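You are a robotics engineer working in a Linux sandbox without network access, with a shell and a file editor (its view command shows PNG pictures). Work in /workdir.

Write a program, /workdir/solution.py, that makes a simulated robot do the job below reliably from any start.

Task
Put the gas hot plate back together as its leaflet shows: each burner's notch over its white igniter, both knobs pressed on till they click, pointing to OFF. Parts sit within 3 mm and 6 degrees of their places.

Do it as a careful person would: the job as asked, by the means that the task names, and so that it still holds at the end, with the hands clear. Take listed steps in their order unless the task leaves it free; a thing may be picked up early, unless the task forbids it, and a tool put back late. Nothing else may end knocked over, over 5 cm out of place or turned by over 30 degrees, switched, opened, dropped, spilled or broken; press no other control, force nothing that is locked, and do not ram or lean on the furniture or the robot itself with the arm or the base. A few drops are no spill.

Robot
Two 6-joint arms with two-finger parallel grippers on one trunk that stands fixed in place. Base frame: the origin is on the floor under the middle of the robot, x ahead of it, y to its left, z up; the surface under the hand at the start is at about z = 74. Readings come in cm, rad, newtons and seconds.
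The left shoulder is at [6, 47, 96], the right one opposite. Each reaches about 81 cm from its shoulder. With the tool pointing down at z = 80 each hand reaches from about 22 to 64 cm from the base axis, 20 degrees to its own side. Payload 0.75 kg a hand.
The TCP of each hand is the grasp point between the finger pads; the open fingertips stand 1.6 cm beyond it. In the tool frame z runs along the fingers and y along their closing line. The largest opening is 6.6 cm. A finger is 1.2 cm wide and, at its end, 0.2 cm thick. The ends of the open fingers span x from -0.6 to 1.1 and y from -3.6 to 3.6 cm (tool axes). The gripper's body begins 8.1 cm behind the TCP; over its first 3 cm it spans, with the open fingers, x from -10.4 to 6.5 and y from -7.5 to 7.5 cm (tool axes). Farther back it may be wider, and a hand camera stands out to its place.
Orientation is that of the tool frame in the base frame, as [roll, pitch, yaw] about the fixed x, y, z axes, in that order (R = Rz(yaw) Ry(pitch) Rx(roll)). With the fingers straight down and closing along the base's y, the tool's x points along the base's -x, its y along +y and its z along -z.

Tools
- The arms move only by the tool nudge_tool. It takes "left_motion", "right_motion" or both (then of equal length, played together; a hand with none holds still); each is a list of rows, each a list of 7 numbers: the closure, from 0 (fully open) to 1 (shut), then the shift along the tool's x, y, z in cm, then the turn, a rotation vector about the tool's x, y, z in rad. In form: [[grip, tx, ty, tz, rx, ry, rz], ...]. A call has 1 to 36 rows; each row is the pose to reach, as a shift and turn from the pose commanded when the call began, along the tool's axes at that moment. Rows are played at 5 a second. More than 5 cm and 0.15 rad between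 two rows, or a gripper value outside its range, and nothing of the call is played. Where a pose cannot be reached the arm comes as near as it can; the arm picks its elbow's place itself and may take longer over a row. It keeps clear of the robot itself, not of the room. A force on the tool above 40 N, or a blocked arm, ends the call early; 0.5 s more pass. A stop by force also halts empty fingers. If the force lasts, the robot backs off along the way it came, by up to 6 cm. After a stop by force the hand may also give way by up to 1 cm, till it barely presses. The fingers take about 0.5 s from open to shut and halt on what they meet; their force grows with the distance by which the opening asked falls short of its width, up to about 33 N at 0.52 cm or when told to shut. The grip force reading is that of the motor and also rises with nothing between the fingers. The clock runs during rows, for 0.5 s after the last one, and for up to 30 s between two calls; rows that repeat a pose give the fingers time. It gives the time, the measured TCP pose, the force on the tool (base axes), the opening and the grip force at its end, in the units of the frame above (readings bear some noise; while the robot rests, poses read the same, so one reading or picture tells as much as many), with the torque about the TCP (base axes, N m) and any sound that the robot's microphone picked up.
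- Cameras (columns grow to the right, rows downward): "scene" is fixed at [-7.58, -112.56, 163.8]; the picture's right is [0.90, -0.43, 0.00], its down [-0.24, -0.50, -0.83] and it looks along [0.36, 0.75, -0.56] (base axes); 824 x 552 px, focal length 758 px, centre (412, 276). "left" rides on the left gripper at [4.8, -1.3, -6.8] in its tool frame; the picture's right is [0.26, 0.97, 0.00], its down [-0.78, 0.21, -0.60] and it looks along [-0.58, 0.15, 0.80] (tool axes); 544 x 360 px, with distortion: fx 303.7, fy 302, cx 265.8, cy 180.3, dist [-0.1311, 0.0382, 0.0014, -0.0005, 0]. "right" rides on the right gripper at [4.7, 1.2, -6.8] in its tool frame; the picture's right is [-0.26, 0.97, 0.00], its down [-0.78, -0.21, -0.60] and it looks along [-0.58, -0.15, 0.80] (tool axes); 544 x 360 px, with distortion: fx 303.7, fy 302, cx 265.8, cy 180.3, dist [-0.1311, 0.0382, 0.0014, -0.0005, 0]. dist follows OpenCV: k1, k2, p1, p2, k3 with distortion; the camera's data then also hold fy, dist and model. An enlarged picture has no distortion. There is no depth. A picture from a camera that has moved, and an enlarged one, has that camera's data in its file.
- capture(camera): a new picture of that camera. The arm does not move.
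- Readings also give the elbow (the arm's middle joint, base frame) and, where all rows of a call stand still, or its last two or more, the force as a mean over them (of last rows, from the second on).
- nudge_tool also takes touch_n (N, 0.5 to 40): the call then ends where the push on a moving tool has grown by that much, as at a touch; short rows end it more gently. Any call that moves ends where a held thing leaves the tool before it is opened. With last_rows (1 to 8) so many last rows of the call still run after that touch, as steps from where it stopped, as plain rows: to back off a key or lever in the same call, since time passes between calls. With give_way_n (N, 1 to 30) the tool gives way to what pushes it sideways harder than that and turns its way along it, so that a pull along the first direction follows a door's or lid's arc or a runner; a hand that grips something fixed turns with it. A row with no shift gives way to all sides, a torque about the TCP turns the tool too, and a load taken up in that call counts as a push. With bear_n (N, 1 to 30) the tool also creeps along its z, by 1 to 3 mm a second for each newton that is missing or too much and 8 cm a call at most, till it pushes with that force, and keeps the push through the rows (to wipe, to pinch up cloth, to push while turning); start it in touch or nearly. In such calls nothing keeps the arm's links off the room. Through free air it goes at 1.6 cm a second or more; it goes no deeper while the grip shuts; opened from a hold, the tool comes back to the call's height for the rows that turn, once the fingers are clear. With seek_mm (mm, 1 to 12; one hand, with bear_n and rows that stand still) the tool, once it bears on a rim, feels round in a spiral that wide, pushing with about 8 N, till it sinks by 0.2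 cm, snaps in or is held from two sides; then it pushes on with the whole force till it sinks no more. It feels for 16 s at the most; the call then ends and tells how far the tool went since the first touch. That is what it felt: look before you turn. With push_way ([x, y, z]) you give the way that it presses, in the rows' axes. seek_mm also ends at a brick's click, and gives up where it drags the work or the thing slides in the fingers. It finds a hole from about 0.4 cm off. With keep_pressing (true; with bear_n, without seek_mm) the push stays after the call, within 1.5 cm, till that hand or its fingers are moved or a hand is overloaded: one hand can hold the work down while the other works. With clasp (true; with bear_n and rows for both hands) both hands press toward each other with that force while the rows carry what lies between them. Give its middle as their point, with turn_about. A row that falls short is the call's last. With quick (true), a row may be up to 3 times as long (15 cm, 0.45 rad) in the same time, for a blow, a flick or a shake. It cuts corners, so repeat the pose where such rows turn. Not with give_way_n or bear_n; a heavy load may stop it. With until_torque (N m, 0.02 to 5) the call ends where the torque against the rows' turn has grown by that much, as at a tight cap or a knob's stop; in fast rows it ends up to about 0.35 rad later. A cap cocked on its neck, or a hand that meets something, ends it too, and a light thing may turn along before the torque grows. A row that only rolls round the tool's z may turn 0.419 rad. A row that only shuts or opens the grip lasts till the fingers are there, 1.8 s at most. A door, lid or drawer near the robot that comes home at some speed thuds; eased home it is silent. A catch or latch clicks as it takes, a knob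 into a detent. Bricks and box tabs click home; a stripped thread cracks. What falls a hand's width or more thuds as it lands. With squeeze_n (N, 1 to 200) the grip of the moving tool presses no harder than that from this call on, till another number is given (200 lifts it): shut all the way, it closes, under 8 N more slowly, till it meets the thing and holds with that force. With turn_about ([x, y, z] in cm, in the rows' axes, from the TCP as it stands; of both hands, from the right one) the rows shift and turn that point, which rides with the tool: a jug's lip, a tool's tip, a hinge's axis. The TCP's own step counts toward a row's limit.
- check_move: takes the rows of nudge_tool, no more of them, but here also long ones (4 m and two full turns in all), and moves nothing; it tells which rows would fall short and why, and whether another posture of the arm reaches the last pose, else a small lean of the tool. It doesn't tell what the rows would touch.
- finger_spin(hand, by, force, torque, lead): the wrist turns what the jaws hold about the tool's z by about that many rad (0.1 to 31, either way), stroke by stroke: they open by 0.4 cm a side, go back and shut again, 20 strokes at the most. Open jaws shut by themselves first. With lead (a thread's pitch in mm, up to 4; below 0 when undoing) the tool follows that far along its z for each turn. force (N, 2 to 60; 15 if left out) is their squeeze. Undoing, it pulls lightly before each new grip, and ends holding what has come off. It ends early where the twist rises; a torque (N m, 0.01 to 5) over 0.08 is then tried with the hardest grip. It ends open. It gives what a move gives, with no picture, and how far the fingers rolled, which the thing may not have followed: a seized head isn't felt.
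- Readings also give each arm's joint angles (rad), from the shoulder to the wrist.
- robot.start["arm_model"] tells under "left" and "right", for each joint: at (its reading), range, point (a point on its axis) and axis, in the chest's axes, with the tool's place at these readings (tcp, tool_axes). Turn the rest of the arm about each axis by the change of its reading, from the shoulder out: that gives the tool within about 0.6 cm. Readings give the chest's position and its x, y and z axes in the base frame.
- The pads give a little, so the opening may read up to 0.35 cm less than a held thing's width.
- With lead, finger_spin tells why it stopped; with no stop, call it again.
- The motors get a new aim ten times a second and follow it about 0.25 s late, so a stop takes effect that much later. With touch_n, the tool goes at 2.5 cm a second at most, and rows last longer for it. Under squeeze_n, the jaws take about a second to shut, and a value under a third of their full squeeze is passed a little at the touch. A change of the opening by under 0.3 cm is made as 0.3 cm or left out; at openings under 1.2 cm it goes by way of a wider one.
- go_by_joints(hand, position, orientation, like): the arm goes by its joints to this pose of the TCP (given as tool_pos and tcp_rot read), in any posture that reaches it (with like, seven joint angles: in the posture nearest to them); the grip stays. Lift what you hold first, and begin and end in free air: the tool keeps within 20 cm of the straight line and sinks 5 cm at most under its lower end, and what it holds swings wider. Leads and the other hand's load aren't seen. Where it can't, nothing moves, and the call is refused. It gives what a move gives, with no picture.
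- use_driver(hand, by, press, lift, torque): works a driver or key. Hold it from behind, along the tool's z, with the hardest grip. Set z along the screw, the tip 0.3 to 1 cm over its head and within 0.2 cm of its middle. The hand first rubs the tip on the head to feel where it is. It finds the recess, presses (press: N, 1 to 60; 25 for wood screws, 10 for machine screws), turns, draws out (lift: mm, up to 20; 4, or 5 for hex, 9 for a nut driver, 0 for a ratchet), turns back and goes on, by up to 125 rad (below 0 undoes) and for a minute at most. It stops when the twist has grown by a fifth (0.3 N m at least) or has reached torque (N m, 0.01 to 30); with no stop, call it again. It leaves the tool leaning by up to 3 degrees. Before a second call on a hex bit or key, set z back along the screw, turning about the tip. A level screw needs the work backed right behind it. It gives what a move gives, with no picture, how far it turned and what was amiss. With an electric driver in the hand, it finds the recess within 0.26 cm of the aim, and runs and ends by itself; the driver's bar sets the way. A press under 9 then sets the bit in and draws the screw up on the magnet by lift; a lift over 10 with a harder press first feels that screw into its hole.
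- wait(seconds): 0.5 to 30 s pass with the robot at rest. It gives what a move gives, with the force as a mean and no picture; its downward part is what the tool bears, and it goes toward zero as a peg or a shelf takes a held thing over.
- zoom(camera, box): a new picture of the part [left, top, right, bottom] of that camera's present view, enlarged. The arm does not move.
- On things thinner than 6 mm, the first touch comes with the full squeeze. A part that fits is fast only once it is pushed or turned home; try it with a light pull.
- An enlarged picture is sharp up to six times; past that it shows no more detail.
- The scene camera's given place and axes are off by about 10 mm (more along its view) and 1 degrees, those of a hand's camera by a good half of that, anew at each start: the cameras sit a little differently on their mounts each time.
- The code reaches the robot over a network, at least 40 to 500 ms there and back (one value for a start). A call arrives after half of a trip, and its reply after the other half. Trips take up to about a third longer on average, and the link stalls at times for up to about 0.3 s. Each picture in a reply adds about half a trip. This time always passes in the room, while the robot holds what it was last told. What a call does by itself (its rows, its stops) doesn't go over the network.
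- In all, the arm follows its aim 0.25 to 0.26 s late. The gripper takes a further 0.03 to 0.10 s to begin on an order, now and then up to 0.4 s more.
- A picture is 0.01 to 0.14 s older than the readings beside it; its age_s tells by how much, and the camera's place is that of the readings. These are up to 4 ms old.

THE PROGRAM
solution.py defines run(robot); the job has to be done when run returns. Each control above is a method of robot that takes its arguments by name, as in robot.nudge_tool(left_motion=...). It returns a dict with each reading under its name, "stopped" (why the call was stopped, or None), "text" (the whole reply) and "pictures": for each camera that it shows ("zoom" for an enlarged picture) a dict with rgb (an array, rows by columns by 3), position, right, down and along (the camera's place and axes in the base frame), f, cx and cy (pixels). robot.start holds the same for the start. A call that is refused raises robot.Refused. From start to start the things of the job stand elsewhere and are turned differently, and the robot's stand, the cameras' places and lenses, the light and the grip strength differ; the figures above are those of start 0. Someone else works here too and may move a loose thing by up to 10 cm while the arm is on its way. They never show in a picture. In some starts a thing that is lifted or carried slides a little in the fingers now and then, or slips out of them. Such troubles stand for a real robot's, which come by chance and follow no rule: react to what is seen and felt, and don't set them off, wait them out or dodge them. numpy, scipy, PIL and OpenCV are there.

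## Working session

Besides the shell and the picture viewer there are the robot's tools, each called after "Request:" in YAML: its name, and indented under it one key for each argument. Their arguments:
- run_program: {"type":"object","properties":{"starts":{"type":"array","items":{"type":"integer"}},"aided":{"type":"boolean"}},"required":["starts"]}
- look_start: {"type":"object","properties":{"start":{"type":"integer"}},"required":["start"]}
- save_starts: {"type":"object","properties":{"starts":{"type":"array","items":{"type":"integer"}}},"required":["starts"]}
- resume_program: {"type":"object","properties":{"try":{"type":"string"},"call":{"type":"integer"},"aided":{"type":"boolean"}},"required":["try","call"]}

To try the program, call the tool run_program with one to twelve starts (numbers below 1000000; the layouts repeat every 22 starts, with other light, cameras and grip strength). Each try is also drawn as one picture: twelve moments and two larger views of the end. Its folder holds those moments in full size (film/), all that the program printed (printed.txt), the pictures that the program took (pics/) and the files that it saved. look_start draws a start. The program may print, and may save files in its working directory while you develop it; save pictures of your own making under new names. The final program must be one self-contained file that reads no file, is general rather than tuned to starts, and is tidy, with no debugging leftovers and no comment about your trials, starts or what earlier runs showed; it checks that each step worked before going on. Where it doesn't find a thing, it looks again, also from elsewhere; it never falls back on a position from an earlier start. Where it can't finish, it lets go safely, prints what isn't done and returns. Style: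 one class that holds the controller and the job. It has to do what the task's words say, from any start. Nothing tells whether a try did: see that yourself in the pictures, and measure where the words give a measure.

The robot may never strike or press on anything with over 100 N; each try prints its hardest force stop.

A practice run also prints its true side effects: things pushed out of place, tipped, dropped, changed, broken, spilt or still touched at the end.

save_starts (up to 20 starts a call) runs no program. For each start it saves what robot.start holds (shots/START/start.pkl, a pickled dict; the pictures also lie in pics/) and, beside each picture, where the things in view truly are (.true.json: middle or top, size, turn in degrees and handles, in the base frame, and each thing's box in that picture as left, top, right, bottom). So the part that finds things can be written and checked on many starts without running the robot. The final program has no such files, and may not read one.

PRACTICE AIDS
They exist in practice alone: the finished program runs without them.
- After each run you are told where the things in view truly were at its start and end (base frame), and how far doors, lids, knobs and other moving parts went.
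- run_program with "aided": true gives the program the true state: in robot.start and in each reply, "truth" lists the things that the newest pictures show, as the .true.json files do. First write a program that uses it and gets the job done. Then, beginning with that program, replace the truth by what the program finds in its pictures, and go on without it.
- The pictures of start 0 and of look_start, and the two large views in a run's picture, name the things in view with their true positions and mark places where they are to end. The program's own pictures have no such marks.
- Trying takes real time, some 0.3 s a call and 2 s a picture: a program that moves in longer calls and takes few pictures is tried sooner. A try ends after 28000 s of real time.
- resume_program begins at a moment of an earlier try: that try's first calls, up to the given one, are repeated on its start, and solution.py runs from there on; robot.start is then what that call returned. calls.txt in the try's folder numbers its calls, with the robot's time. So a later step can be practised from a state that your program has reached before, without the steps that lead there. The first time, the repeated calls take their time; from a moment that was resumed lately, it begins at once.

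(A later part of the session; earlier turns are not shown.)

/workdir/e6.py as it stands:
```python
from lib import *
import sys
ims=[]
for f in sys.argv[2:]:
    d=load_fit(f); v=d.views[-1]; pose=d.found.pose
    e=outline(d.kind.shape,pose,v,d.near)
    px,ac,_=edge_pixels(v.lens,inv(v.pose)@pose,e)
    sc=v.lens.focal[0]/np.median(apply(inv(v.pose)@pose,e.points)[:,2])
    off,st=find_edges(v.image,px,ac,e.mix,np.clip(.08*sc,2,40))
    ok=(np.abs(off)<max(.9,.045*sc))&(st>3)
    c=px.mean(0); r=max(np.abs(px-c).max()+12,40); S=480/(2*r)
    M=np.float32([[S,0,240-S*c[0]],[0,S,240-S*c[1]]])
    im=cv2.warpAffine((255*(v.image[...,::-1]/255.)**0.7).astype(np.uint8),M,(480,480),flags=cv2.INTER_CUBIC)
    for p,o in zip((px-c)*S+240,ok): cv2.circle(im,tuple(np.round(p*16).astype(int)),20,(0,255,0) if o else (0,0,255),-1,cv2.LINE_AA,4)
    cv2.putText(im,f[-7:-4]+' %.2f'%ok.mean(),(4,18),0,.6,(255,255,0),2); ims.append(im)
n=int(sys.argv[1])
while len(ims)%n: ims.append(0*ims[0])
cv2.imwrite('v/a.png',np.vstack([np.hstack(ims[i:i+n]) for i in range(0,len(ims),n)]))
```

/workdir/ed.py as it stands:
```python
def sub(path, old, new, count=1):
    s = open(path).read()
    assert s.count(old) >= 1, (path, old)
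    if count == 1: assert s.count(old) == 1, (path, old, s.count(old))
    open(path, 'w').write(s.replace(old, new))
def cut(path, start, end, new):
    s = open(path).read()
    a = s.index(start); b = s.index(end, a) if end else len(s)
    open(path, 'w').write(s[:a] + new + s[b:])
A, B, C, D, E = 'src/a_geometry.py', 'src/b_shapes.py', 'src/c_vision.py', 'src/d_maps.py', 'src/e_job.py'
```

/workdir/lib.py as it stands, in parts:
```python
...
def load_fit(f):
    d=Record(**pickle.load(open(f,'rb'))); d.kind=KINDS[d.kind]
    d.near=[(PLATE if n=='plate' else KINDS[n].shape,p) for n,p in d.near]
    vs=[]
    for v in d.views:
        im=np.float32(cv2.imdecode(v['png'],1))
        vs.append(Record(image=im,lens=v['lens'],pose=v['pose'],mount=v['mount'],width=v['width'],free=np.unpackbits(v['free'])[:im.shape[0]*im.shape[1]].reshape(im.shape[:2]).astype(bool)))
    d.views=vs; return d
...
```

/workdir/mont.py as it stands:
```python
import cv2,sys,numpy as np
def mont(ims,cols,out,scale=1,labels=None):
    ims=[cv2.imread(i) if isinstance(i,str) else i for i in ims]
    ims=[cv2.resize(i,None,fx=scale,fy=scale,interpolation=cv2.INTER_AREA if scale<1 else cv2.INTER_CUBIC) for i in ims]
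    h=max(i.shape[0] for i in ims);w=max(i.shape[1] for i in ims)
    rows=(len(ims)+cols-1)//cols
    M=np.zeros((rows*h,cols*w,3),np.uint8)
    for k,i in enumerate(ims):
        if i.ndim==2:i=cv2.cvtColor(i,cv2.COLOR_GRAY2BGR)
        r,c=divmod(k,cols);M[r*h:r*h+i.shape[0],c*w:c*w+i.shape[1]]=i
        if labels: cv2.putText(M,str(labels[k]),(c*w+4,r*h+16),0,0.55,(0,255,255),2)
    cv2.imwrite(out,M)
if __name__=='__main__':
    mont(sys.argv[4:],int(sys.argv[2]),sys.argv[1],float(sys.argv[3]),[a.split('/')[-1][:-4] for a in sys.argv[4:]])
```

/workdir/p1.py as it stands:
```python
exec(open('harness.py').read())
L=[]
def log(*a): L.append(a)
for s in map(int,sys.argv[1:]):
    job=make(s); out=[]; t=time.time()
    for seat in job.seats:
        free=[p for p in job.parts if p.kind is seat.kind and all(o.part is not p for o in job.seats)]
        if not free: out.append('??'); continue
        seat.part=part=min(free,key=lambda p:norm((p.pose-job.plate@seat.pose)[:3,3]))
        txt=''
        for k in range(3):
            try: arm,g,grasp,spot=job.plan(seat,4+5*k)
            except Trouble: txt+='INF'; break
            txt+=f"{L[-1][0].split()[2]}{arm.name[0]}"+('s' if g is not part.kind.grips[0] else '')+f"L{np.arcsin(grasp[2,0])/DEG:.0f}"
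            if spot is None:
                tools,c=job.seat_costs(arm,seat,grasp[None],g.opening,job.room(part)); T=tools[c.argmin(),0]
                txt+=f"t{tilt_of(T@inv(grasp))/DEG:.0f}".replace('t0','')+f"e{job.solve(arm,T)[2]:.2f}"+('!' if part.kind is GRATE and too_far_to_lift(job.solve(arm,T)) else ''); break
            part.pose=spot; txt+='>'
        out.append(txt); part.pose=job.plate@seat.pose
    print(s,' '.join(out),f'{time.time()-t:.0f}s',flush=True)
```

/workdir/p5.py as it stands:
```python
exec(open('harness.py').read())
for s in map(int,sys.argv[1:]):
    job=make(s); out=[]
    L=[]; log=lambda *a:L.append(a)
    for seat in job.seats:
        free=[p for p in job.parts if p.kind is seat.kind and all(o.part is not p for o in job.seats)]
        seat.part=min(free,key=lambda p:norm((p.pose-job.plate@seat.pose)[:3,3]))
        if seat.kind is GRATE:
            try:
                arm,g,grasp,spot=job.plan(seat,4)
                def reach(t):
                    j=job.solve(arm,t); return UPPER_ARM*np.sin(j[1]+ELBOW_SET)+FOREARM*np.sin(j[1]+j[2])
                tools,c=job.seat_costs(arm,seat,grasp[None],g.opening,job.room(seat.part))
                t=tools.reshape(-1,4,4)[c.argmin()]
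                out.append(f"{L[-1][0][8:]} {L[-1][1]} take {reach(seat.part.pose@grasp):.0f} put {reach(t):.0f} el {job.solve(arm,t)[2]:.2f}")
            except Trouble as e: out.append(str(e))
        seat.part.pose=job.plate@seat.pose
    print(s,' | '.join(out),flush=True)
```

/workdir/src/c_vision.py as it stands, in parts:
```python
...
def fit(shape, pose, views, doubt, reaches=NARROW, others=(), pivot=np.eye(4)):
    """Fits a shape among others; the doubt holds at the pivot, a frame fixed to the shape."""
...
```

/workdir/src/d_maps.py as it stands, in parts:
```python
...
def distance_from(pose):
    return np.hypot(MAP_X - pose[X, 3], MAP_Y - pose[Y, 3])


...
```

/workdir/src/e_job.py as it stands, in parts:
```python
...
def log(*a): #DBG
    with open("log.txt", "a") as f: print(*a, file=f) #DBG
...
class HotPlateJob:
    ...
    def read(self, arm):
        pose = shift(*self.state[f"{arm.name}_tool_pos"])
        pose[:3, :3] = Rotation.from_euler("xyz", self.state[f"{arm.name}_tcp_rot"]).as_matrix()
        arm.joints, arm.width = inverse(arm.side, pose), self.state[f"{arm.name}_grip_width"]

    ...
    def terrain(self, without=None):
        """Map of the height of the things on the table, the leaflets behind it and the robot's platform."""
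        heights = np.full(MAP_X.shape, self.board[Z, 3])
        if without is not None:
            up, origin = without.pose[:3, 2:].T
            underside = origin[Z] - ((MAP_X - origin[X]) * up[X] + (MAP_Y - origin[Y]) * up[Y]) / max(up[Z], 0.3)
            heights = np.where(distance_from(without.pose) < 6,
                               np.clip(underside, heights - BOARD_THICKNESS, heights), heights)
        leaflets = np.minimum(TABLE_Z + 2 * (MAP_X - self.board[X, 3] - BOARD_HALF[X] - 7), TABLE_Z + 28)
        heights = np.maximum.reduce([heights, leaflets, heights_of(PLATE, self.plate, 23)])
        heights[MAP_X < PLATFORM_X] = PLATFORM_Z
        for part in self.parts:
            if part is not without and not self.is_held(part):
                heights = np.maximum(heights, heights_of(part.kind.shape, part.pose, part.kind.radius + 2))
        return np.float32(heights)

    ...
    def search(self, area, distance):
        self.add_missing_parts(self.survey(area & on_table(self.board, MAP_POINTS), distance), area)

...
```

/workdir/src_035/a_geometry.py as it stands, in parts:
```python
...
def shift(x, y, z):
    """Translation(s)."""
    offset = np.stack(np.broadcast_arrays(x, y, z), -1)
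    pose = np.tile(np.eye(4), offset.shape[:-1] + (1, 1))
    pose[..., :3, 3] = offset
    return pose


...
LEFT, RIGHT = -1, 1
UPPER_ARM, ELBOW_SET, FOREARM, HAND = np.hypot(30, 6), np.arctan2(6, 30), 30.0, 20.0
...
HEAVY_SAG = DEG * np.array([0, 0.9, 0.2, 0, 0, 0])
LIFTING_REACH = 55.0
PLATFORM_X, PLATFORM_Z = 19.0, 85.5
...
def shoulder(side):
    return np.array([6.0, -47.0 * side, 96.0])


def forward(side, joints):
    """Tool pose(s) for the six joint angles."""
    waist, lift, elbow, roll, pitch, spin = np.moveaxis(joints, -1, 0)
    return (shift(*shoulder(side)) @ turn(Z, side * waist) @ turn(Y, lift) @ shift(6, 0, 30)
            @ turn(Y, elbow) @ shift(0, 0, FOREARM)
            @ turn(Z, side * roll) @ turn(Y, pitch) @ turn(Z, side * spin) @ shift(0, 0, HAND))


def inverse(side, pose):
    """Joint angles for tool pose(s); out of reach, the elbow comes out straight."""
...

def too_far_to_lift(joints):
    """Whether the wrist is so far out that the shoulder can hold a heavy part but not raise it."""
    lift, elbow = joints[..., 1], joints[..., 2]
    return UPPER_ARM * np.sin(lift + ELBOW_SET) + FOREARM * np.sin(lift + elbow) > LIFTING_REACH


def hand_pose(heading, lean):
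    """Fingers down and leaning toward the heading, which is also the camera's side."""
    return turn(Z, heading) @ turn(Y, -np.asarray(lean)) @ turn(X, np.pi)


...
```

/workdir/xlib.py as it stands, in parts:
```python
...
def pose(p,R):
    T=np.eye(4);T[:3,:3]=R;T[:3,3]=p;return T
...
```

Request:
run_program:
  starts: [9,11,6,14,20,23]

```text
start 9: the program ran to its end; ended at 2447 s after 683 calls; force stops 0; side effects: none; picture: runs/040_start9/film.png
truly, at the start (base frame, cm): gas hot plate middle [52.0, -4.8, 79.1], turned -90.0 degrees; drip pan middle [33.0, 35.6, 75.9], turned -146.0 degrees; large burner middle [59.3, 20.6, 76.2], turned -19.0 degrees; large burner cap middle [28.7, 5.7, 75.8], turned -10.0 degrees; burner grate middle [54.3, 35.3, 76.7], turned -11.0 degrees; drip pan middle [37.6, -41.9, 75.9], turned -109.0 degrees; small burner middle [34.2, -4.8, 76.2], turned 24.0 degrees; small burner cap middle [27.5, -26.3, 75.5], turned -106.0 degrees; burner grate middle [54.1, -35.8, 77.3], turned -90.0 degrees; burner knob middle [26.9, -4.8, 76.0], turned 179.0 degrees; burner knob middle [26.8, 17.2, 76.0], turned -112.0 degrees; hot plate board middle [45.7, -4.8, 74.6], turned -90.0 degrees; soap dispenser leaflet middle [76.9, -2.0, 87.3], turned -90.0 degrees
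truly, at the end (base frame, cm): gas hot plate middle [52.0, -4.8, 79.1], turned -90.0 degrees; drip pan middle [53.9, 4.6, 81.5], turned 21.0 degrees; large burner middle [54.0, 4.6, 82.4], turned -91.0 degrees; large burner cap middle [53.9, 4.6, 83.4], turned 95.0 degrees; burner grate middle [53.9, 4.7, 82.9], turned -90.0 degrees; drip pan middle [53.9, -14.3, 81.5], turned 153.0 degrees; small burner middle [53.9, -14.3, 82.4], turned -90.0 degrees; small burner cap middle [53.9, -14.2, 83.4], turned 127.0 degrees; burner grate middle [54.0, -14.3, 82.9], turned 0.0 degrees; burner knob middle [42.9, 4.7, 82.4], turned -89.0 degrees; burner knob middle [42.9, -14.3, 82.4], turned -90.0 degrees
The hot plate is together.

start 11: the program ran to its end; ended at 3186 s after 855 calls; force stops 0; side effects: none; picture: runs/040_start11/film.png
truly, at the start (base frame, cm): gas hot plate middle [56.5, -4.9, 79.1], turned -89.0 degrees; drip pan middle [36.7, 32.8, 75.9], turned -70.0 degrees; large burner middle [34.7, 13.2, 76.2], turned 33.0 degrees; large burner cap middle [38.1, 4.8, 75.8], turned -89.0 degrees; burner grate middle [58.3, 29.1, 77.3], turned -92.0 degrees; drip pan middle [40.6, -44.7, 75.9], turned -107.0 degrees; small burner middle [36.9, -25.8, 76.2], turned -85.0 degrees; small burner cap middle [40.9, -15.4, 75.8], turned -88.0 degrees; burner grate middle [63.1, -33.6, 76.7], turned 6.0 degrees; burner knob middle [31.3, 3.0, 76.0], turned 20.0 degrees; burner knob middle [31.5, -6.5, 76.0], turned 28.0 degrees; hot plate board middle [50.2, -5.0, 74.6], turned -89.0 degrees
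truly, at the end (base frame, cm): gas hot plate middle [56.6, -4.9, 79.1], turned -89.0 degrees; drip pan middle [58.3, 4.6, 81.5], turned 131.0 degrees; large burner middle [58.5, 4.6, 82.4], turned -90.0 degrees; large burner cap middle [58.5, 4.6, 83.4], turned -162.0 degrees; burner grate middle [58.4, 4.5, 82.9], turned -89.0 degrees; drip pan middle [58.7, -14.3, 81.5], turned 91.0 degrees; small burner middle [58.8, -14.4, 82.4], turned -88.0 degrees; small burner cap middle [58.8, -14.4, 83.4], turned -57.0 degrees; burner grate middle [58.7, -14.4, 82.9], turned 1.0 degrees; burner knob middle [47.3, 4.4, 82.4], turned -89.0 degrees; burner knob middle [47.7, -14.6, 82.4], turned -90.0 degrees
Trying again: the drip pan is no longer where it lay.
Trying again: the right arm stopped: stopped in row 8 (right hand): the held thing left the tool; the commanded pose is now the measured one.
Trying again: the left arm stopped: stopped in row 5 (left hand): the held thing left the tool; the commanded pose is now the measured one.
The hot plate is together.

start 6: the program ran to its end; ended at 2509 s after 722 calls; force stops 0; side effects: none; picture: runs/040_start6/film.png
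truly, at the start (base frame, cm): gas hot plate middle [63.0, -3.9, 79.1], turned -91.0 degrees; drip pan middle [46.6, 36.9, 75.9], turned -132.0 degrees; large burner middle [51.6, 20.6, 76.2], turned -93.0 degrees; large burner cap middle [42.4, 17.8, 75.8], turned -63.0 degrees; burner grate middle [68.1, 30.2, 77.3], turned 86.0 degrees; drip pan middle [45.4, -34.9, 75.9], turned 179.0 degrees; small burner middle [39.2, -23.9, 76.2], turned 126.0 degrees; small burner cap middle [44.5, -15.1, 75.8], turned -91.0 degrees; burner grate middle [65.9, -37.3, 77.3], turned 74.0 degrees; burner knob middle [37.8, 0.2, 76.0], turned 77.0 degrees; burner knob middle [39.4, -9.1, 76.5], turned 142.0 degrees; hot plate board middle [56.7, -3.8, 74.6], turned -91.0 degrees
truly, at the end (base frame, cm): gas hot plate middle [63.0, -3.9, 79.1], turned -91.0 degrees; drip pan middle [65.1, 5.5, 81.5], turned -40.0 degrees; large burner middle [65.0, 5.6, 82.4], turned -92.0 degrees; large burner cap middle [65.0, 5.6, 83.4], turned 43.0 degrees; burner grate middle [65.1, 5.6, 82.9], turned 89.0 degrees; drip pan middle [64.9, -13.3, 81.5], turned 82.0 degrees; small burner middle [64.8, -13.4, 82.4], turned -89.0 degrees; small burner cap middle [64.8, -13.3, 83.4], turned -30.0 degrees; burner grate middle [64.8, -13.3, 82.9], turned -1.0 degrees; burner knob middle [54.0, 5.7, 82.4], turned -91.0 degrees; burner knob middle [53.8, -13.3, 82.4], turned -91.0 degrees
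Trying again: the large burner has slipped.
Trying again: the grate has slipped.
Trying again: the grate is no longer where it lay.
The hot plate is together.

start 14: the program ran to its end; ended at 2157 s after 713 calls; force stops 16, the hardest at 40 N; side effects: none; picture: runs/040_start14/film.png
truly, at the start (base frame, cm): gas hot plate middle [57.6, -13.9, 79.1], turned -91.0 degrees; drip pan middle [38.6, 25.5, 75.9], turned 95.0 degrees; large burner middle [35.0, 6.9, 76.2], turned -71.0 degrees; large burner cap middle [39.5, -3.6, 75.8], turned -91.0 degrees; burner grate middle [60.2, 22.8, 77.3], turned -12.0 degrees; drip pan middle [40.5, -53.6, 75.9], turned -148.0 degrees; small burner middle [36.6, -37.2, 76.2], turned -145.0 degrees; small burner cap middle [40.7, -23.3, 75.8], turned 147.0 degrees; burner grate middle [59.8, -48.5, 77.3], turned 55.0 degrees; burner knob middle [35.6, -12.0, 76.5], turned -138.0 degrees; burner knob middle [44.3, -41.9, 76.5], turned 74.0 degrees; hot plate board middle [51.3, -13.8, 74.6], turned -91.0 degrees
truly, at the end (base frame, cm): gas hot plate middle [57.6, -13.9, 79.1], turned -91.0 degrees; drip pan middle [59.7, -4.4, 81.5], turned 179.0 degrees; large burner middle [59.7, -4.4, 82.4], turned -93.0 degrees; large burner cap middle [59.8, -4.4, 83.4], turned -62.0 degrees; burner grate middle [59.8, -4.4, 82.9], turned -1.0 degrees; drip pan middle [59.4, -23.5, 81.5], turned 104.0 degrees; small burner middle [59.5, -23.4, 82.4], turned -91.0 degrees; small burner cap middle [59.4, -23.4, 83.4], turned 175.0 degrees; burner grate middle [59.5, -23.4, 82.9], turned 179.0 degrees; burner knob middle [48.7, -4.2, 82.4], turned -91.0 degrees; burner knob middle [48.4, -23.2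, 82.4], turned -91.0 degrees
Trying again: the right hand is stuck.
Trying again: the right arm stopped: stopped in row 9 (right hand): the held thing left the tool; the commanded pose is now the measured one.
Trying again: the grate is no longer where it lay.
The hot plate is together.

start 20: the program ran to its end; ended at 2131 s after 637 calls; force stops 0; side effects: none; picture: runs/040_start20/film.png
truly, at the start (base frame, cm): gas hot plate middle [56.9, -11.1, 79.1], turned -90.0 degrees; drip pan middle [44.2, 20.6, 75.9], turned -176.0 degrees; large burner middle [38.5, 7.8, 76.2], turned -130.0 degrees; large burner cap middle [38.6, -1.2, 75.8], turned -90.0 degrees; burner grate middle [58.9, 20.0, 77.3], turned -90.0 degrees; drip pan middle [38.5, -46.5, 75.9], turned -108.0 degrees; small burner middle [32.6, -29.2, 75.9], turned 176.0 degrees; small burner cap middle [40.1, -18.5, 75.8], turned 22.0 degrees; burner grate middle [59.3, -51.6, 77.3], turned -28.0 degrees; burner knob middle [34.7, -8.0, 76.5], turned 169.0 degrees; burner knob middle [54.8, -34.0, 76.5], turned -52.0 degrees; hot plate board middle [50.6, -11.1, 74.6], turned -90.0 degrees
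truly, at the end (base frame, cm): gas hot plate middle [57.0, -11.0, 79.1], turned -90.0 degrees; drip pan middle [58.8, -1.6, 81.5], turned 58.0 degrees; large burner middle [58.9, -1.5, 82.4], turned -88.0 degrees; large burner cap middle [59.0, -1.4, 83.4], turned -60.0 degrees; burner grate middle [58.9, -1.5, 82.9], turned -89.0 degrees; drip pan middle [58.9, -20.5, 81.5], turned 126.0 degrees; small burner middle [59.1, -20.5, 82.4], turned -91.0 degrees; small burner cap middle [59.1, -20.4, 83.4], turned 98.0 degrees; burner grate middle [59.1, -20.4, 82.9], turned 90.0 degrees; burner knob middle [47.8, -1.6, 82.4], turned -90.0 degrees; burner knob middle [47.9, -20.6, 82.4], turned -90.0 degrees
Trying again: the drip pan is no longer where it lay.
Trying again: the drip pan cannot be brought to its place.
Trying again: the right arm stopped: stopped in row 4 (right hand): the held thing left the tool; the commanded pose is now the measured one.
The hot plate is together.

start 23: the program ran to its end; ended at 2328 s after 665 calls; force stops 0; side effects: none; picture: runs/040_start23/film.png
truly, at the start (base frame, cm): gas hot plate middle [62.1, -10.8, 79.1], turned -91.0 degrees; drip pan middle [46.9, 24.7, 75.9], turned -75.0 degrees; large burner middle [38.0, 7.7, 76.0], turned -115.0 degrees; large burner cap middle [44.0, -0.5, 75.8], turned -91.0 degrees; burner grate middle [64.2, 26.2, 77.3], turned -104.0 degrees; drip pan middle [41.6, -47.0, 75.9], turned 148.0 degrees; small burner middle [56.8, -35.2, 76.2], turned -175.0 degrees; small burner cap middle [43.6, -21.9, 75.8], turned -91.0 degrees; burner grate middle [62.8, -46.6, 77.3], turned 1.0 degrees; burner knob middle [47.1, -8.9, 76.5], turned 100.0 degrees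; burner knob middle [40.0, -12.5, 76.5], turned -88.0 degrees; hot plate board middle [55.8, -10.7, 74.6], turned -91.0 degrees
truly, at the end (base frame, cm): gas hot plate middle [62.1, -10.8, 79.1], turned -91.0 degrees; drip pan middle [64.2, -1.2, 81.5], turned -150.0 degrees; large burner middle [64.3, -1.3, 82.4], turned -91.0 degrees; large burner cap middle [64.3, -1.4, 83.4], turned -47.0 degrees; burner grate middle [64.3, -1.3, 82.9], turned 179.0 degrees; drip pan middle [63.8, -20.3, 81.5], turned -15.0 degrees; small burner middle [63.9, -20.3, 82.4], turned -93.0 degrees; small burner cap middle [63.8, -20.3, 83.4], turned -2.0 degrees; burner grate middle [64.0, -20.3, 82.9], turned 88.0 degrees; burner knob middle [52.8, -20.1, 82.4], turned -91.0 degrees; burner knob middle [53.2, -1.1, 82.4], turned -91.0 degrees
The hot plate is together.
```

```bash
cd /workdir; cp -r src src_040; ls runs/040_start14 | grep -v "^fit\|^survey"; cat > tr.sh <<'EOF'
#!/bin/bash
for d in "$@"; do echo -n "$(basename $d): "; grep -E "^==|TROUBLE|SURVEY|NOT IN|not seated|STOP|FOLLOW" $d/log.txt 2>/dev/null | awk '/^==/{n++; next} /SURVEY/{printf "S%d ", n; next} /STOP/{printf "!%d ", n; next} /NOT IN/{printf "N%d ", n; next} /not seated/{printf "r%d ", n; next} {sub(/ *TROUBLE /,""); sub(/the /,""); printf "[%d %s] ", n, substr($0,1,40)}'; echo; done | cut -c1-600
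EOF
chmod +x tr.sh; ./tr.sh runs/040_*; grep -n STOP runs/040_start14/log.txt | cut -c1-50,130-260
```

```text
calls.txt
film
film.png
log.txt
pics
printed.txt
solution.py
040_start11: S0 r1 r2 [3 drip pan is no longer where it lay] S3 r6 !6 [6 right arm stopped: stopped in row 8 (rig] S6 !13 [13 left arm stopped: stopped in row 5 (left] S13 
040_start14: S0 S0 r13 !13 !13 !13 !13 [13 right hand is stuck] !13 !13 !13 !13 !13 !13 !13 !13 !13 !13 !13 !13 !14 [14 right arm stopped: stopped in row 9 (rig] S14 [14 grate is no longer where it lay] S14 
040_start20: S0 [3 drip pan is no longer where it lay] S3 [3 drip pan cannot be brought to its place] !5 [5 right arm stopped: stopped in row 4 (rig] S5 
040_start23: S0 r1 r5 r13 
040_start6: S0 S0 N5 [5 large burner has slipped] [13 grate has slipped] [14 grate is no longer where it lay] S14 
040_start9: S0 r1 r2 r5 
361:      STOP stopped in row 9 (right hand): the p); the commanded pose is now the measured one [0.99 0.98 1.09 0.92 0.53 1.98] [-8.2, -11.3, 0.0] glide rise
362:      STOP stopped in row 7 (right hand): the p); the commanded pose is now the measured one [0.99 0.98 1.08 0.98 0.52 1.96] [5.7, 8.2, -1.7] glide rise
363:      STOP stopped in row 7 (right hand): the p); the commanded pose is now the measured one [0.99 0.98 1.08 0.93 0.53 2.  ] [-1.1, -0.3, -1.4] glide rise
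364:      STOP stopped in row 6 (right hand): the p); the commanded pose is now the measured one [0.99 0.97 1.08 0.96 0.52 1.96] [1.4, 2.2, -1.0] glide rise
366:      STOP stopped in row 5 (right hand): the p); the commanded pose is now the measured one [0.99 0.98 1.07 0.97 0.52 1.96] [4.1, 7.1, -3.1] fly travel
367:      STOP stopped in row 5 (right hand): the p); the commanded pose is now the measured one [0.99 0.97 1.06 0.98 0.53 1.97] [3.6, 6.1, -1.9] fly travel
368:      STOP stopped in row 5 (right hand): the p); the commanded pose is now the measured one [0.99 0.97 1.05 0.98 0.53 1.97] [0.2, 0.9, -1.1] fly travel
369:      STOP stopped in row 5 (right hand): the p); the commanded pose is now the measured one [0.99 0.97 1.04 0.99 0.53 1.97] [4.0, 5.1, -0.9] fly travel
370:      STOP stopped in row 5 (right hand): the p); the commanded pose is now the measured one [0.99 0.97 1.03 0.98 0.54 1.98] [3.5, 5.0, -2.3] fly travel
371:      STOP stopped in row 5 (right hand): the p); the commanded pose is now the measured one [0.99 0.97 1.02 0.98 0.54 1.99] [3.2, 4.8, -0.7] fly travel
372:      STOP stopped in row 5 (right hand): the p); the commanded pose is now the measured one [0.99 0.97 1.02 0.99 0.54 1.99] [-0.6, 0.2, -0.8] fly travel
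373:      STOP stopped in row 5 (right hand): the p); the commanded pose is now the measured one [0.99 0.97 1.01 0.98 0.55 2.01] [0.1, -0.1, -1.9] fly travel
374:      STOP stopped in row 5 (right hand): the p); the commanded pose is now the measured one [0.99 0.97 1.   0.98 0.55 2.01] [2.5, 4.9, -2.7] fly travel
375:      STOP stopped in row 5 (right hand): the p); the commanded pose is now the measured one [0.99 0.97 0.99 0.98 0.55 2.03] [-3.1, -4.2, -0.6] fly travel
376:      STOP stopped in row 5 (right hand): the p); the commanded pose is now the measured one [0.99 0.97 0.98 1.   0.55 2.02] [-3.6, -4.0, 0.0] fly travel
377:      STOP stopped in row 5 (right hand): the p); the commanded pose is now the measured one [0.99 0.97 0.97 0.99 0.56 2.03] [3.0, 2.7, -2.8] fly travel
421:      STOP stopped in row 9 (right hand): the 69  1.31 -0.28  0.87 -2.13] [-3.6, -0.7, -1.1] glide rise
```

```bash
cd /workdir; sed -n '325,366p;378,400p' runs/040_start14/log.txt | cut -c1-230 | sed 's/; the commanded pose is now the measured one//'; cat runs/040_start14/printed.txt | head -5; sed -n '1,3p' runs/040_start14/calls.txt | cut -c1-200
```

```text
      lower 0.04 [-0.04 -0.01  0.21] [4.1, 3.1, 5.5]
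      lower -0.16 [-0.04  0.02  0.01] [-0.6, 0.7, 5.8]
      [fit86] small cap 1.00 89 n1 [ 59.05 -23.59  82.89] tilt 0.7 yaw 29.1
      plate 0.87 237 [ 0.021 -0.039  0.013 -0.     0.    -0.   ]
      seat error [-0.02  0.01  0.03] tilt 0.7 yaw 0.0
== grate 9.5 1394.9
      [fit87] grate 0.88 661 n1 [59.86 22.59 75.32] tilt 0.8 yaw 77.6
      [fit88] grate 0.85 634 n1 [59.84 22.59 75.34] tilt 0.0 yaw 77.6
   plan cost 9.6 left w3.6 lean 13 [41.49 14.42] [13.3 31.5  inf  inf]
      [fit89] grate 0.98 182 n1 [59.81 22.57 75.38] tilt 0.1 yaw 77.6
      [fit90] grate 0.98 172 n1 [59.83 22.57 75.35] tilt 0.1 yaw 77.6
      settle 0 miss 0.06 h 0.22 err [-0.03  0.01  0.36 -0.01 -0.37 -0.1 ]
      lower 0.07 [ 0.   -0.09  0.27] [3.9, -1.2, 5.4]
      lower -0.13 [ 0.01 -0.08  0.08] [3.2, -1.0, 4.9]
      lower -0.33 [ 0.02 -0.11 -0.07] [3.9, -2.3, 5.1]
   at grasp [ 0.084 -0.039  0.088 -0.001 -0.001  0.007]
   width 3.57
      [fit91] grate 0.99 102 n1 [59.86 22.67 78.57] tilt 0.4 yaw 77.8
      held width 3.57 [-0.111  0.007 -0.089 -0.    -0.005 -0.005]
      settle 0 miss 0.24 h 0.61 err [-0.02  0.71  0.12  0.13 -0.04 -0.2 ]
      settle 1 miss 0.18 h 0.28 err [-0.05  0.23  0.26  0.34 -0.13 -0.31]
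      lower -0.16 [ 0.11 -0.12  0.13] [0.6, 0.6, 3.1]
      lower -0.36 [ 0.12 -0.12  0.12] [4.4, -2.1, 7.9]
      lower -0.56 [ 0.13 -0.12  0.11] [3.4, -0.3, 10.1]
      lower -0.76 [ 0.14 -0.12  0.11] [2.7, 0.1, 12.2]
      lower -0.78 [ 0.14 -0.12  0.11] [2.9, 0.2, 13.2]
   not seated yet
      [fit92] grate 0.98 750 n1 [41.56 14.32 75.26] tilt 0.2 yaw -0.8
      [fit93] grate 0.98 753 n1 [41.56 14.32 75.26] tilt 0.1 yaw -0.8
   plan cost 4.6 right w3.6 lean 49 None [10.4 31.1  4.6 27.4]
      [fit94] grate 0.98 271 n2 [41.7  14.48 75.55] tilt 0.2 yaw -0.8
      [fit95] grate 0.98 270 n1 [41.66 14.52 75.55] tilt 0.4 yaw -0.8
      settle 0 miss 0.13 h 0.17 err [-0.02  0.14 -0.04 -0.45 -0.34  0.71]
      lower 0.04 [-0.39 -0.11 -0.17] [-5.5, -9.1, 5.6]
   at grasp [-0.202 -0.385  0.026  0.011 -0.007 -0.005]
   width 3.57
      STOP stopped in row 9 (right hand): the force on the tool passed its limit at 40 N (the readings are from after the stop) [0.99 0.98 1.09 0.92 0.53 1.98] [-8.2, -11.3, 0.0] glide r
      STOP stopped in row 7 (right hand): the force on the tool passed its limit at 40 N (the readings are from after the stop) [0.99 0.98 1.08 0.98 0.52 1.96] [5.7, 8.2, -1.7] glide ris
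      STOP stopped in row 7 (right hand): the force on the tool passed its limit at 40 N (the readings are from after the stop) [0.99 0.98 1.08 0.93 0.53 2.  ] [-1.1, -0.3, -1.4] glide r
      STOP stopped in row 6 (right hand): the force on the tool passed its limit at 40 N (the readings are from after the stop) [0.99 0.97 1.08 0.96 0.52 1.96] [1.4, 2.2, -1.0] glide ris
   TROUBLE the right hand is stuck
      STOP stopped in row 5 (right hand): the force on the tool passed its limit at 40 N (the readings are from after the stop) [0.99 0.98 1.07 0.97 0.52 1.96] [4.1, 7.1, -3.1] fly trave
      lower -1.86 [-0.04  0.37  0.31] [-13.6, -18.0, 7.8]
      lower -2.06 [-0.01  0.44  0.2 ] [-13.4, -19.9, 7.0]
      lower -2.26 [-0.06  0.47  0.04] [-12.2, -19.3, 7.6]
      [fit96] grate 0.90 691 n1 [42.01 17.53 75.25] tilt 0.2 yaw -1.6
      [fit97] grate 0.89 688 n1 [42.   17.54 75.26] tilt 0.0 yaw -1.6
   plan cost 10.4 left w3.6 lean 55 None [10.4 31.1 41.9 36.8]
      [fit98] grate 0.98 274 n1 [42.06 17.56 75.29] tilt 0.1 yaw -1.5
      [fit99] grate 0.98 275 n1 [42.05 17.57 75.29] tilt 0.1 yaw -1.5
      settle 0 miss 0.12 h 0.42 err [-0.02  0.41  0.15  0.07 -0.18  0.23]
      lower -0.2 [-0.3  -0.   -0.02] [-9.4, 3.8, 5.6]
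   at grasp [-0.011  0.303  0.022 -0.004 -0.002  0.004]
   width 3.57
      [fit100] grate 0.87 201 n1 [42.49 17.6  79.01] tilt 2.3 yaw -2.6
      held width 3.57 [ 0.031  0.003 -0.066  0.003  0.001 -0.003]
   place tip 0 [ 0.91  1.1   0.73 -1.01  0.85 -1.81]
      [fit101] grate 0.91 203 n1 [59.15 -4.36 84.87] tilt 0.4 yaw 89.3
      held width 3.57 [ 0.026  0.004 -0.068  0.004  0.002 -0.003]
      plate 0.84 105 [-0.018 -0.048  0.02   0.    -0.     0.   ]
      [fit102] grate 0.91 195 n1 [59.12 -4.52 82.69] tilt 0.4 yaw 89.3
      held width 3.57 [ 0.024  0.003 -0.067  0.003  0.001 -0.003]
      plate 0.82 79 [ 0.003 -0.044  0.069  0.    -0.     0.   ]
      settle 0 miss 0.26 h 0.21 err [-0.17  0.46 -0.35 -0.1  -0.55  0.26]
      [fit103] grate 0.92 196 n1 [59.37 -4.65 82.87] tilt 0.4 yaw 89.3
Trying again: the right hand is stuck.
Trying again: the right arm stopped: stopped in row 9 (right hand): the held thing left the tool; the commanded pose is now the measured one.
Trying again: the grate is no longer where it lay.
The hot plate is together.
1 6.6 s nudge_tool
2 13.2 s nudge_tool
3 19.9 s nudge_tool
```

```bash
cd /workdir; cat > h1.py <<'EOF'
from lib import *
import sys
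def levers(side,j,g=None):
    T=forward(side,j); sh=shoulder(side); u=np.array([np.cos(side*j[0]),np.sin(side*j[0]),0])
    re_=UPPER_ARM*np.sin(j[1]+ELBOW_SET); rw=re_+FOREARM*np.sin(j[1]+j[2]); rt=(T[:3,3]-sh)@u
    rg=rt if g is None else (g-sh)@u
    return re_,rw,rt,rg
def tq(l): return 9.81e-2*(0.95*l[0]+0.84*l[1]+0.33*l[2]+0.41*l[3])
rows=[]
for run in sorted(glob.glob('runs/02[5-9]_*')+glob.glob('runs/0[34]*')):
    try: L=open(run+'/log.txt').read().split('\n')
    except: continue
    for i,l in enumerate(L):
        if l.startswith('   width') :
            nxt=[x for x in L[i+1:i+3]]
            prev=[x for x in L[max(0,i-14):i] if '[fit' in x]
            if not prev or 'grate' not in prev[-1]: continue
            n=int(re.search(r'fit(\d+)',prev[-1])[1])
            try: d=load_fit(f'{run}/fit{n:03d}.pkl')
            except Exception as e: continue
            v=d.views[-1]; side=RIGHT if v.mount[1,3]>0 else LEFT
            T=shift(0,0,-4.2)@v.pose@inv(v.mount); j=inverse(side,T)
            lv=levers(side,j,d.found.pose[:3,3])
            m=re.search(r'grate \S+ \d+ \S+ \[(.*?)\]',nxt[0])
            res='STOP' if 'STOP' in nxt[0] else (f"dz {float(m[1].split()[2])-d.found.pose[2,3]:.1f}" if m else nxt[0][:30])
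            rows.append((tq(lv),run[5:],np.round(lv,1),res))
for r in sorted(rows,key=lambda r:-r[0])[:22]: print(f'{r[0]:.2f}',*r[1:])
EOF
python h1.py; grep -h STOP runs/025_start1/log.txt runs/02[7-9]*/log.txt runs/03[0-4]*/log.txt | grep -o '\[[^]]*\] \[.*' | uniq -w 20 | head -20
```

```text
12.44 025_start1 [28.  56.3 66.7 75.2] dz 0.4
12.17 040_start14 [28.3 54.6 67.3 71. ] STOP
11.32 035_start1 [27.2 54.9 55.1 61.5] dz 2.8
11.32 040_start23 [26.4 53.4 61.7 61.2] dz 2.6
11.27 025_start1 [27.2 54.7 54.7 61.2] dz 1.6
11.15 036_start11 [26.5 53.7 58.8 58.4] dz 2.7
11.08 040_start6 [25.5 49.8 62.5 64.1] dz 3.1
11.03 038_start11 [26.8 54.5 53.  57.6] dz 2.9
11.02 040_start11 [26.9 54.4 52.8 57.4] dz 2.7
10.99 035_start13 [28.2 54.5 50.2 55.7] dz 2.9
10.98 035_start6 [25.4 49.4 60.6 64. ] dz 2.7
10.92 038_start11 [27.1 53.2 52.6 57.4] dz 3.0
10.91 036_start11 [27.  53.2 51.9 58. ] dz 2.9
10.90 040_start14 [25.9 53.1 53.8 59. ] dz 3.2
10.87 036_start11 [26.8 52.9 51.9 57.9] dz 3.4
10.83 025_start1 [27.9 54.  49.7 53.9] dz 2.3
10.79 037_start11 [26.6 52.9 51.  57. ] dz 2.9
10.78 035_start11 [26.3 52.9 51.3 57.4] dz 2.8
10.76 040_start6 [27.  53.3 55.8 50.8] dz 2.8
10.71 040_start23 [26.1 52.7 51.4 56.4] dz 3.2
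10.63 038_start11 [26.8 51.4 50.1 56.3] dz 2.9
10.53 040_start23 [26.5 48.9 52.7 57.9] dz 3.4
[ 0.8   1.    0.87 -0.8   0.8  -1.89] [-9.9, 10.9, -0.5] line_up settle_over
[ 0.8   1.    0.86 -0.81  0.8  -1.88] [-12.7, 14.0, -1.7] line_up settle_over
[ 0.8   1.    0.87 -0.81  0.79 -1.88] [-11.2, 12.7, -1.6] line_up settle_over
[ 0.8   1.    0.86 -0.81  0.8  -1.88] [-8.1, 8.2, -1.8] line_up settle_over
[ 0.79  0.99  0.85 -0.77  0.81 -1.83] [-3.6, 5.0, -0.2] fly travel
[ 0.79  1.    0.84 -0.76  0.82 -1.85] [-4.0, 3.9, -1.0] fly travel
[ 0.79  0.99  0.85 -0.77  0.82 -1.86] [-8.5, 9.5, -1.9] fly travel
[ 0.79  0.99  0.84 -0.76  0.82 -1.86] [2.5, -2.0, -0.8] fly travel
[ 0.79  0.99  0.86 -0.76  0.82 -1.87] [-8.2, 8.4, -1.6] fly travel
[ 0.79  0.99  0.87 -0.76  0.82 -1.88] [-3.6, 5.1, -1.3] fly travel
[ 0.79  0.99  0.88 -0.77  0.82 -1.89] [-9.0, 11.1, -1.5] fly travel
[ 0.79  0.99  0.86 -0.75  0.83 -1.92] [2.3, -1.6, -1.6] fly travel
[ 0.78  0.93  0.96 -0.71  0.83 -2.01] [-10.8, -12.0, -2.1] fly travel
[ 0.78  0.93  0.95 -0.7   0.84 -2.03] [-11.6, -13.3, -1.4] fly travel
[ 0.78  0.93  0.94 -0.7   0.85 -2.03] [-5.7, -7.7, -2.0] fly travel
[ 0.78  0.92  0.94 -0.69  0.86 -2.04] [-7.0, -8.1, -2.2] fly travel
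[ 0.78  0.91  0.93 -0.68  0.88 -2.08] [-10.7, -10.8, -1.8] fly travel
[ 0.78  0.91  0.92 -0.65  0.9  -2.09] [-14.2, -15.2, -4.0] fly travel
[ 0.78  0.91  0.9  -0.65  0.92 -2.11] [-12.9, -13.3, -1.8] fly travel
[ 0.78  0.9   0.9  -0.65  0.92 -2.11] [-4.7, -4.8, -1.2] fly travel
```

```bash
cd /workdir; python - <<'EOF'
from ed import *
cut(A, "def too_far_to_lift(", "def hand_pose(", '''def too_far_to_lift(joints):
    """Whether the arm's weight lies so far out that the shoulder can hold a heavy part but not raise it."""
    _, lift, elbow, roll, pitch, _ = np.moveaxis(joints, -1, 0)
    upper_arm, forearm = np.sin(lift + ELBOW_SET), np.sin(lift + elbow)
    hand = forearm * np.cos(pitch) + np.cos(lift + elbow) * np.cos(roll) * np.sin(pitch)
    return UPPER_ARM * upper_arm + 0.62 * FOREARM * forearm + 0.29 * HAND * hand > LIFTING_LEVER


''')
sub(A, "LIFTING_REACH = 55.0", "LIFTING_LEVER = 45.6")
EOF
timeout 500 python p5.py 1 3 6 13 14 20 17 21 8 11 16 18; grep -n "== drip pan 9.5" -A32 runs/040_start20/log.txt | head -45 | cut -c1-140
```

```text
1 cost 38.3 left w3.6 lean 13 [51.6 24.7] take 56 put 60 el 0.20 | cost 1.5 right w3.6 lean 28 None take 52 put 53 el 1.17
3 cost 6.5 left w3.6 lean 34 None take 50 put 57 el 0.90 | cost 4.7 right w3.6 lean 34 None take 52 put 55 el 1.00
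6 cost 11.2 left w3.6 lean 40 None take 50 put 59 el 0.68 | cost 5.0 right w3.6 lean 52 None take 43 put 52 el 1.31
13 cost 12.7 left w3.6 lean 52 None take 56 put 59 el 0.66 | cost 0.8 right w3.6 lean 19 None take 48 put 52 el 1.22
14 cost 17.6 left w3.6 lean 16 [57.1 19.1] take 53 put 60 el 0.20 | cost 0.8 right w3.6 lean 19 None take 51 put 52 el 1.26
20 cost 8.1 left w3.6 lean 55 None take 49 put 58 el 0.82 | cost 0.8 right w3.6 lean 16 None take 50 put 53 el 1.19
17 cost 0.9 left w3.6 lean 16 None take 47 put 53 el 1.18 | cost 5.8 right w3.6 lean 46 None take 47 put 57 el 0.93
21 cost 1.5 left w3.6 lean 22 None take 53 put 54 el 1.11 | cost 5.4 right w3.6 lean 43 None take 48 put 56 el 0.93
8 cost 3.1 left w3.6 lean 49 None take 45 put 54 el 1.17 | cost 0.6 right w3.6 lean 16 None take 50 put 51 el 1.29
11 cost 4.7 left w3.6 lean 40 None take 48 put 56 el 0.99 | cost 2.0 right w3.6 lean 25 None take 55 put 54 el 1.12
16 cost 4.5 left w3.6 lean 46 None take 42 put 53 el 1.22 | cost 1.3 right w3.6 lean 25 None take 51 put 54 el 1.10
18 cost 4.9 left w3.6 lean 40 None take 53 put 56 el 1.01 | cost 0.9 right w3.6 lean 19 None take 50 put 53 el 1.18
111:== drip pan 9.5 835.0
112-      [fit20] drip pan 0.66 333 n2 [44.03 20.44 75.09] tilt 0.3 yaw -0.0
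113-      [fit21] drip pan 0.64 323 n1 [44.01 20.43 75.12] tilt 0.0 yaw -0.0
114-   plan cost 2.6 left w0.2 lean 33 None [2.6 inf]
115-      [fit22] drip pan 0.00 2 n3 [44.01 20.43 75.12] tilt 0.0 yaw -0.0
116-   TROUBLE the drip pan is no longer where it lay
117-      [fit23] drip pan 0.00 2 n14 [44.01 20.43 75.12] tilt 0.0 yaw -0.0
118-   SURVEY 2 3
119-   found drip pan 0.89 [44.7 26.3 75.4] tilt 0 yaw -0
120-      [fit24] drip pan 0.82 410 n1 [44.46 26.38 75.  ] tilt 0.8 yaw -0.3
121-      [fit25] drip pan 0.75 374 n1 [44.47 26.4  75.04] tilt 0.0 yaw -0.3
122-   plan cost inf left w0.2 lean -19 None [inf inf]
123-   TROUBLE the drip pan cannot be brought to its place
124-      [fit26] drip pan 0.82 411 n1 [44.46 26.4  75.01] tilt 0.6 yaw -0.3
125-      [fit27] drip pan 0.79 396 n1 [44.48 26.43 75.08] tilt 0.0 yaw -0.3
126-   plan cost 3.2 left w0.2 lean 39 None [3.2 inf]
127-      [fit28] drip pan 0.56 103 n3 [44.5  26.3  75.14] tilt 0.0 yaw -0.3
128-      [fit29] drip pan 0.60 93 n3 [44.49 26.27 75.18] tilt 0.1 yaw -0.3
129-      settle 0 miss 0.21 h 0.32 err [ 0.05  0.15  0.66 -0.42 -0.44  0.  ]
130-      [fit30] drip pan 0.70 106 n3 [44.48 26.23 75.28] tilt 0.2 yaw -0.3
131-      settle 1 miss 0.07 h -0.04 err [ 0.    0.02  0.08  0.05  0.02 -0.04]
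132-      lower 0.27 [-0.21  0.06  0.21] [-2.5, 3.0, 5.5]
133-      lower 0.07 [-0.25  0.07 -0.05] [-3.9, 5.5, 5.5]
134-   at grasp [-0.197 -0.168 -0.041 -0.001 -0.     0.004]
135-   width 0.17
136-      [fit31] drip pan 0.75 58 n4 [44.46 25.91 78.38] tilt 0.5 yaw -0.5
137-      held width 0.17 [-0.036 -0.004 -0.152  0.012 -0.002  0.011]
138-   place tip 0 [0.63 0.98 0.93 0.73 0.83 1.56]
139-      [fit32] drip pan 0.86 62 n1 [58.59 -1.76 86.13] tilt 0.4 yaw -130.0
140-      held width 0.17 [-0.07   0.006 -0.108  0.013  0.006  0.009]
141-      plate 0.95 138 [ 0.018  0.016  0.017 -0.    -0.    -0.001]
142-      [fit33] drip pan 0.84 59 n1 [58.67 -1.71 83.87] tilt 0.3 yaw -129.6
143-      held width 0.15 [-0.069  0.005 -0.116  0.012  0.007  0.008]
--
267:== drip pan 9.5 1519.5
268-      [fit71] drip pan 0.93 380 n1 [58.67 -1.68 80.99] tilt 0.2 yaw -130.1
269-      [fit72] drip pan 0.97 393 n1 [58.67 -1.67 80.98] tilt 0.0 yaw -130.1
270-      plate 0.84 322 [ 0.035  0.061  0.044  0.002  0.001 -0.001]
271-      seat error [-0.08 -0.03  0.01] tilt 0.1 yaw 0.0
272-== drip pan -9.5 1536.7
273-      [fit73] drip pan 0.89 415 n1 [ 58.83 -20.61  80.81] tilt 1.0 yaw -119.4
274-      [fit74] drip pan 0.79 376 n1 [ 58.84 -20.6   80.79] tilt 0.0 yaw -119.4
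275-      plate 0.73 332 [ 0.032  0.026 -0.068  0.     0.     0.   ]
276-      seat error [-0.05  0.08 -0.04] tilt 0.0 yaw 0.0
277-== large burner 9.5 1560.2
```

```bash
cd /workdir; python - <<'EOF'
from ed import *
sub(E, "np.where(distance_from(without.pose) < 6,", "np.where(distance_from(without.pose) < without.kind.radius + 4,")
EOF
timeout 300 python p1.py 1 13 14 20; python e6.py 4 runs/040_start20/fit0{20,25,28,29,30,31,32,74}.pkl; for r in runs/040_*; do echo $r $(grep -o "\] [a-z ]* 0\.[0-6][0-9] [0-9]*" $r/log.txt | awk '{$1="";print}' | tr '\n' ','); done
```

```text
1 9.0rL4>3.8rL46e0.94 0.9rL10e1.29 8.4lL41e0.68 0.8rL16e1.24 14.3lL16>9.7rL46t3e0.69 5.7rL19t6e0.93 8.7rL43t6e0.73 2.4rL31e1.12 38.3lL13>32.1lsL46e0.82! 1.5rL28e1.17 5s
13 10.4rsL37>1.7rL28e1.05 3.6rL4e1.21 3.9lL41e0.91 0.8rL16e1.40 4.5rL40e0.89 6.7rL22>1.1rL22e1.19 4.5rL40t3e0.98 1.9rL25e1.23 12.7lL52e0.66! 0.8rL19e1.22 5s
14 1.5rL28e1.10 1.3rL13e1.64 5.2lL41e0.85 0.6rL13e1.42 4.4rL40e0.95 3.7rL40e1.09 3.7rL40e1.01 2.8rL28e1.37 17.6lL16>12.7lL55e0.63! 0.8rL19e1.26 4s
20 3.5lL40e0.93 2.9rL13e1.59 3.0lL36e0.97 0.9rL16e1.37 4.9rL40e0.88 3.9rL43e1.20 4.2rL43e0.99 2.2rL25e1.31 8.1lL55e0.82! 0.8rL16e1.19 4s
runs/040_start11 drip pan 0.65 327, drip pan 0.65 326, drip pan 0.00 3, drip pan 0.01 9, drip pan 0.62 315, small burner 0.43 164, grate 0.20 135,
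runs/040_start14 drip pan 0.66 68, grate 0.12 88, grate 0.66 506, grate 0.68 502, grate 0.05 14, grate 0.15 105,
runs/040_start20 drip pan 0.66 333, drip pan 0.64 323, drip pan 0.00 2, drip pan 0.00 2, drip pan 0.56 103, drip pan 0.60 93, large burner 0.12 49,
runs/040_start23
runs/040_start6 drip pan 0.65 74, drip pan 0.65 72, drip pan 0.64 70, large burner 0.66 113, large burner 0.47 81, large burner 0.68 117, large burner 0.68 117, drip pan 0.65 299, drip pan 0.68 273, grate 0.44 94, grate 0.13 38, grate 0.20 142,
runs/040_start9 drip pan 0.67 335, drip pan 0.69 134, drip pan 0.68 127, drip pan 0.67 338, drip pan 0.62 311, drip pan 0.60 280, grate 0.69 448, grate 0.69 445,
```

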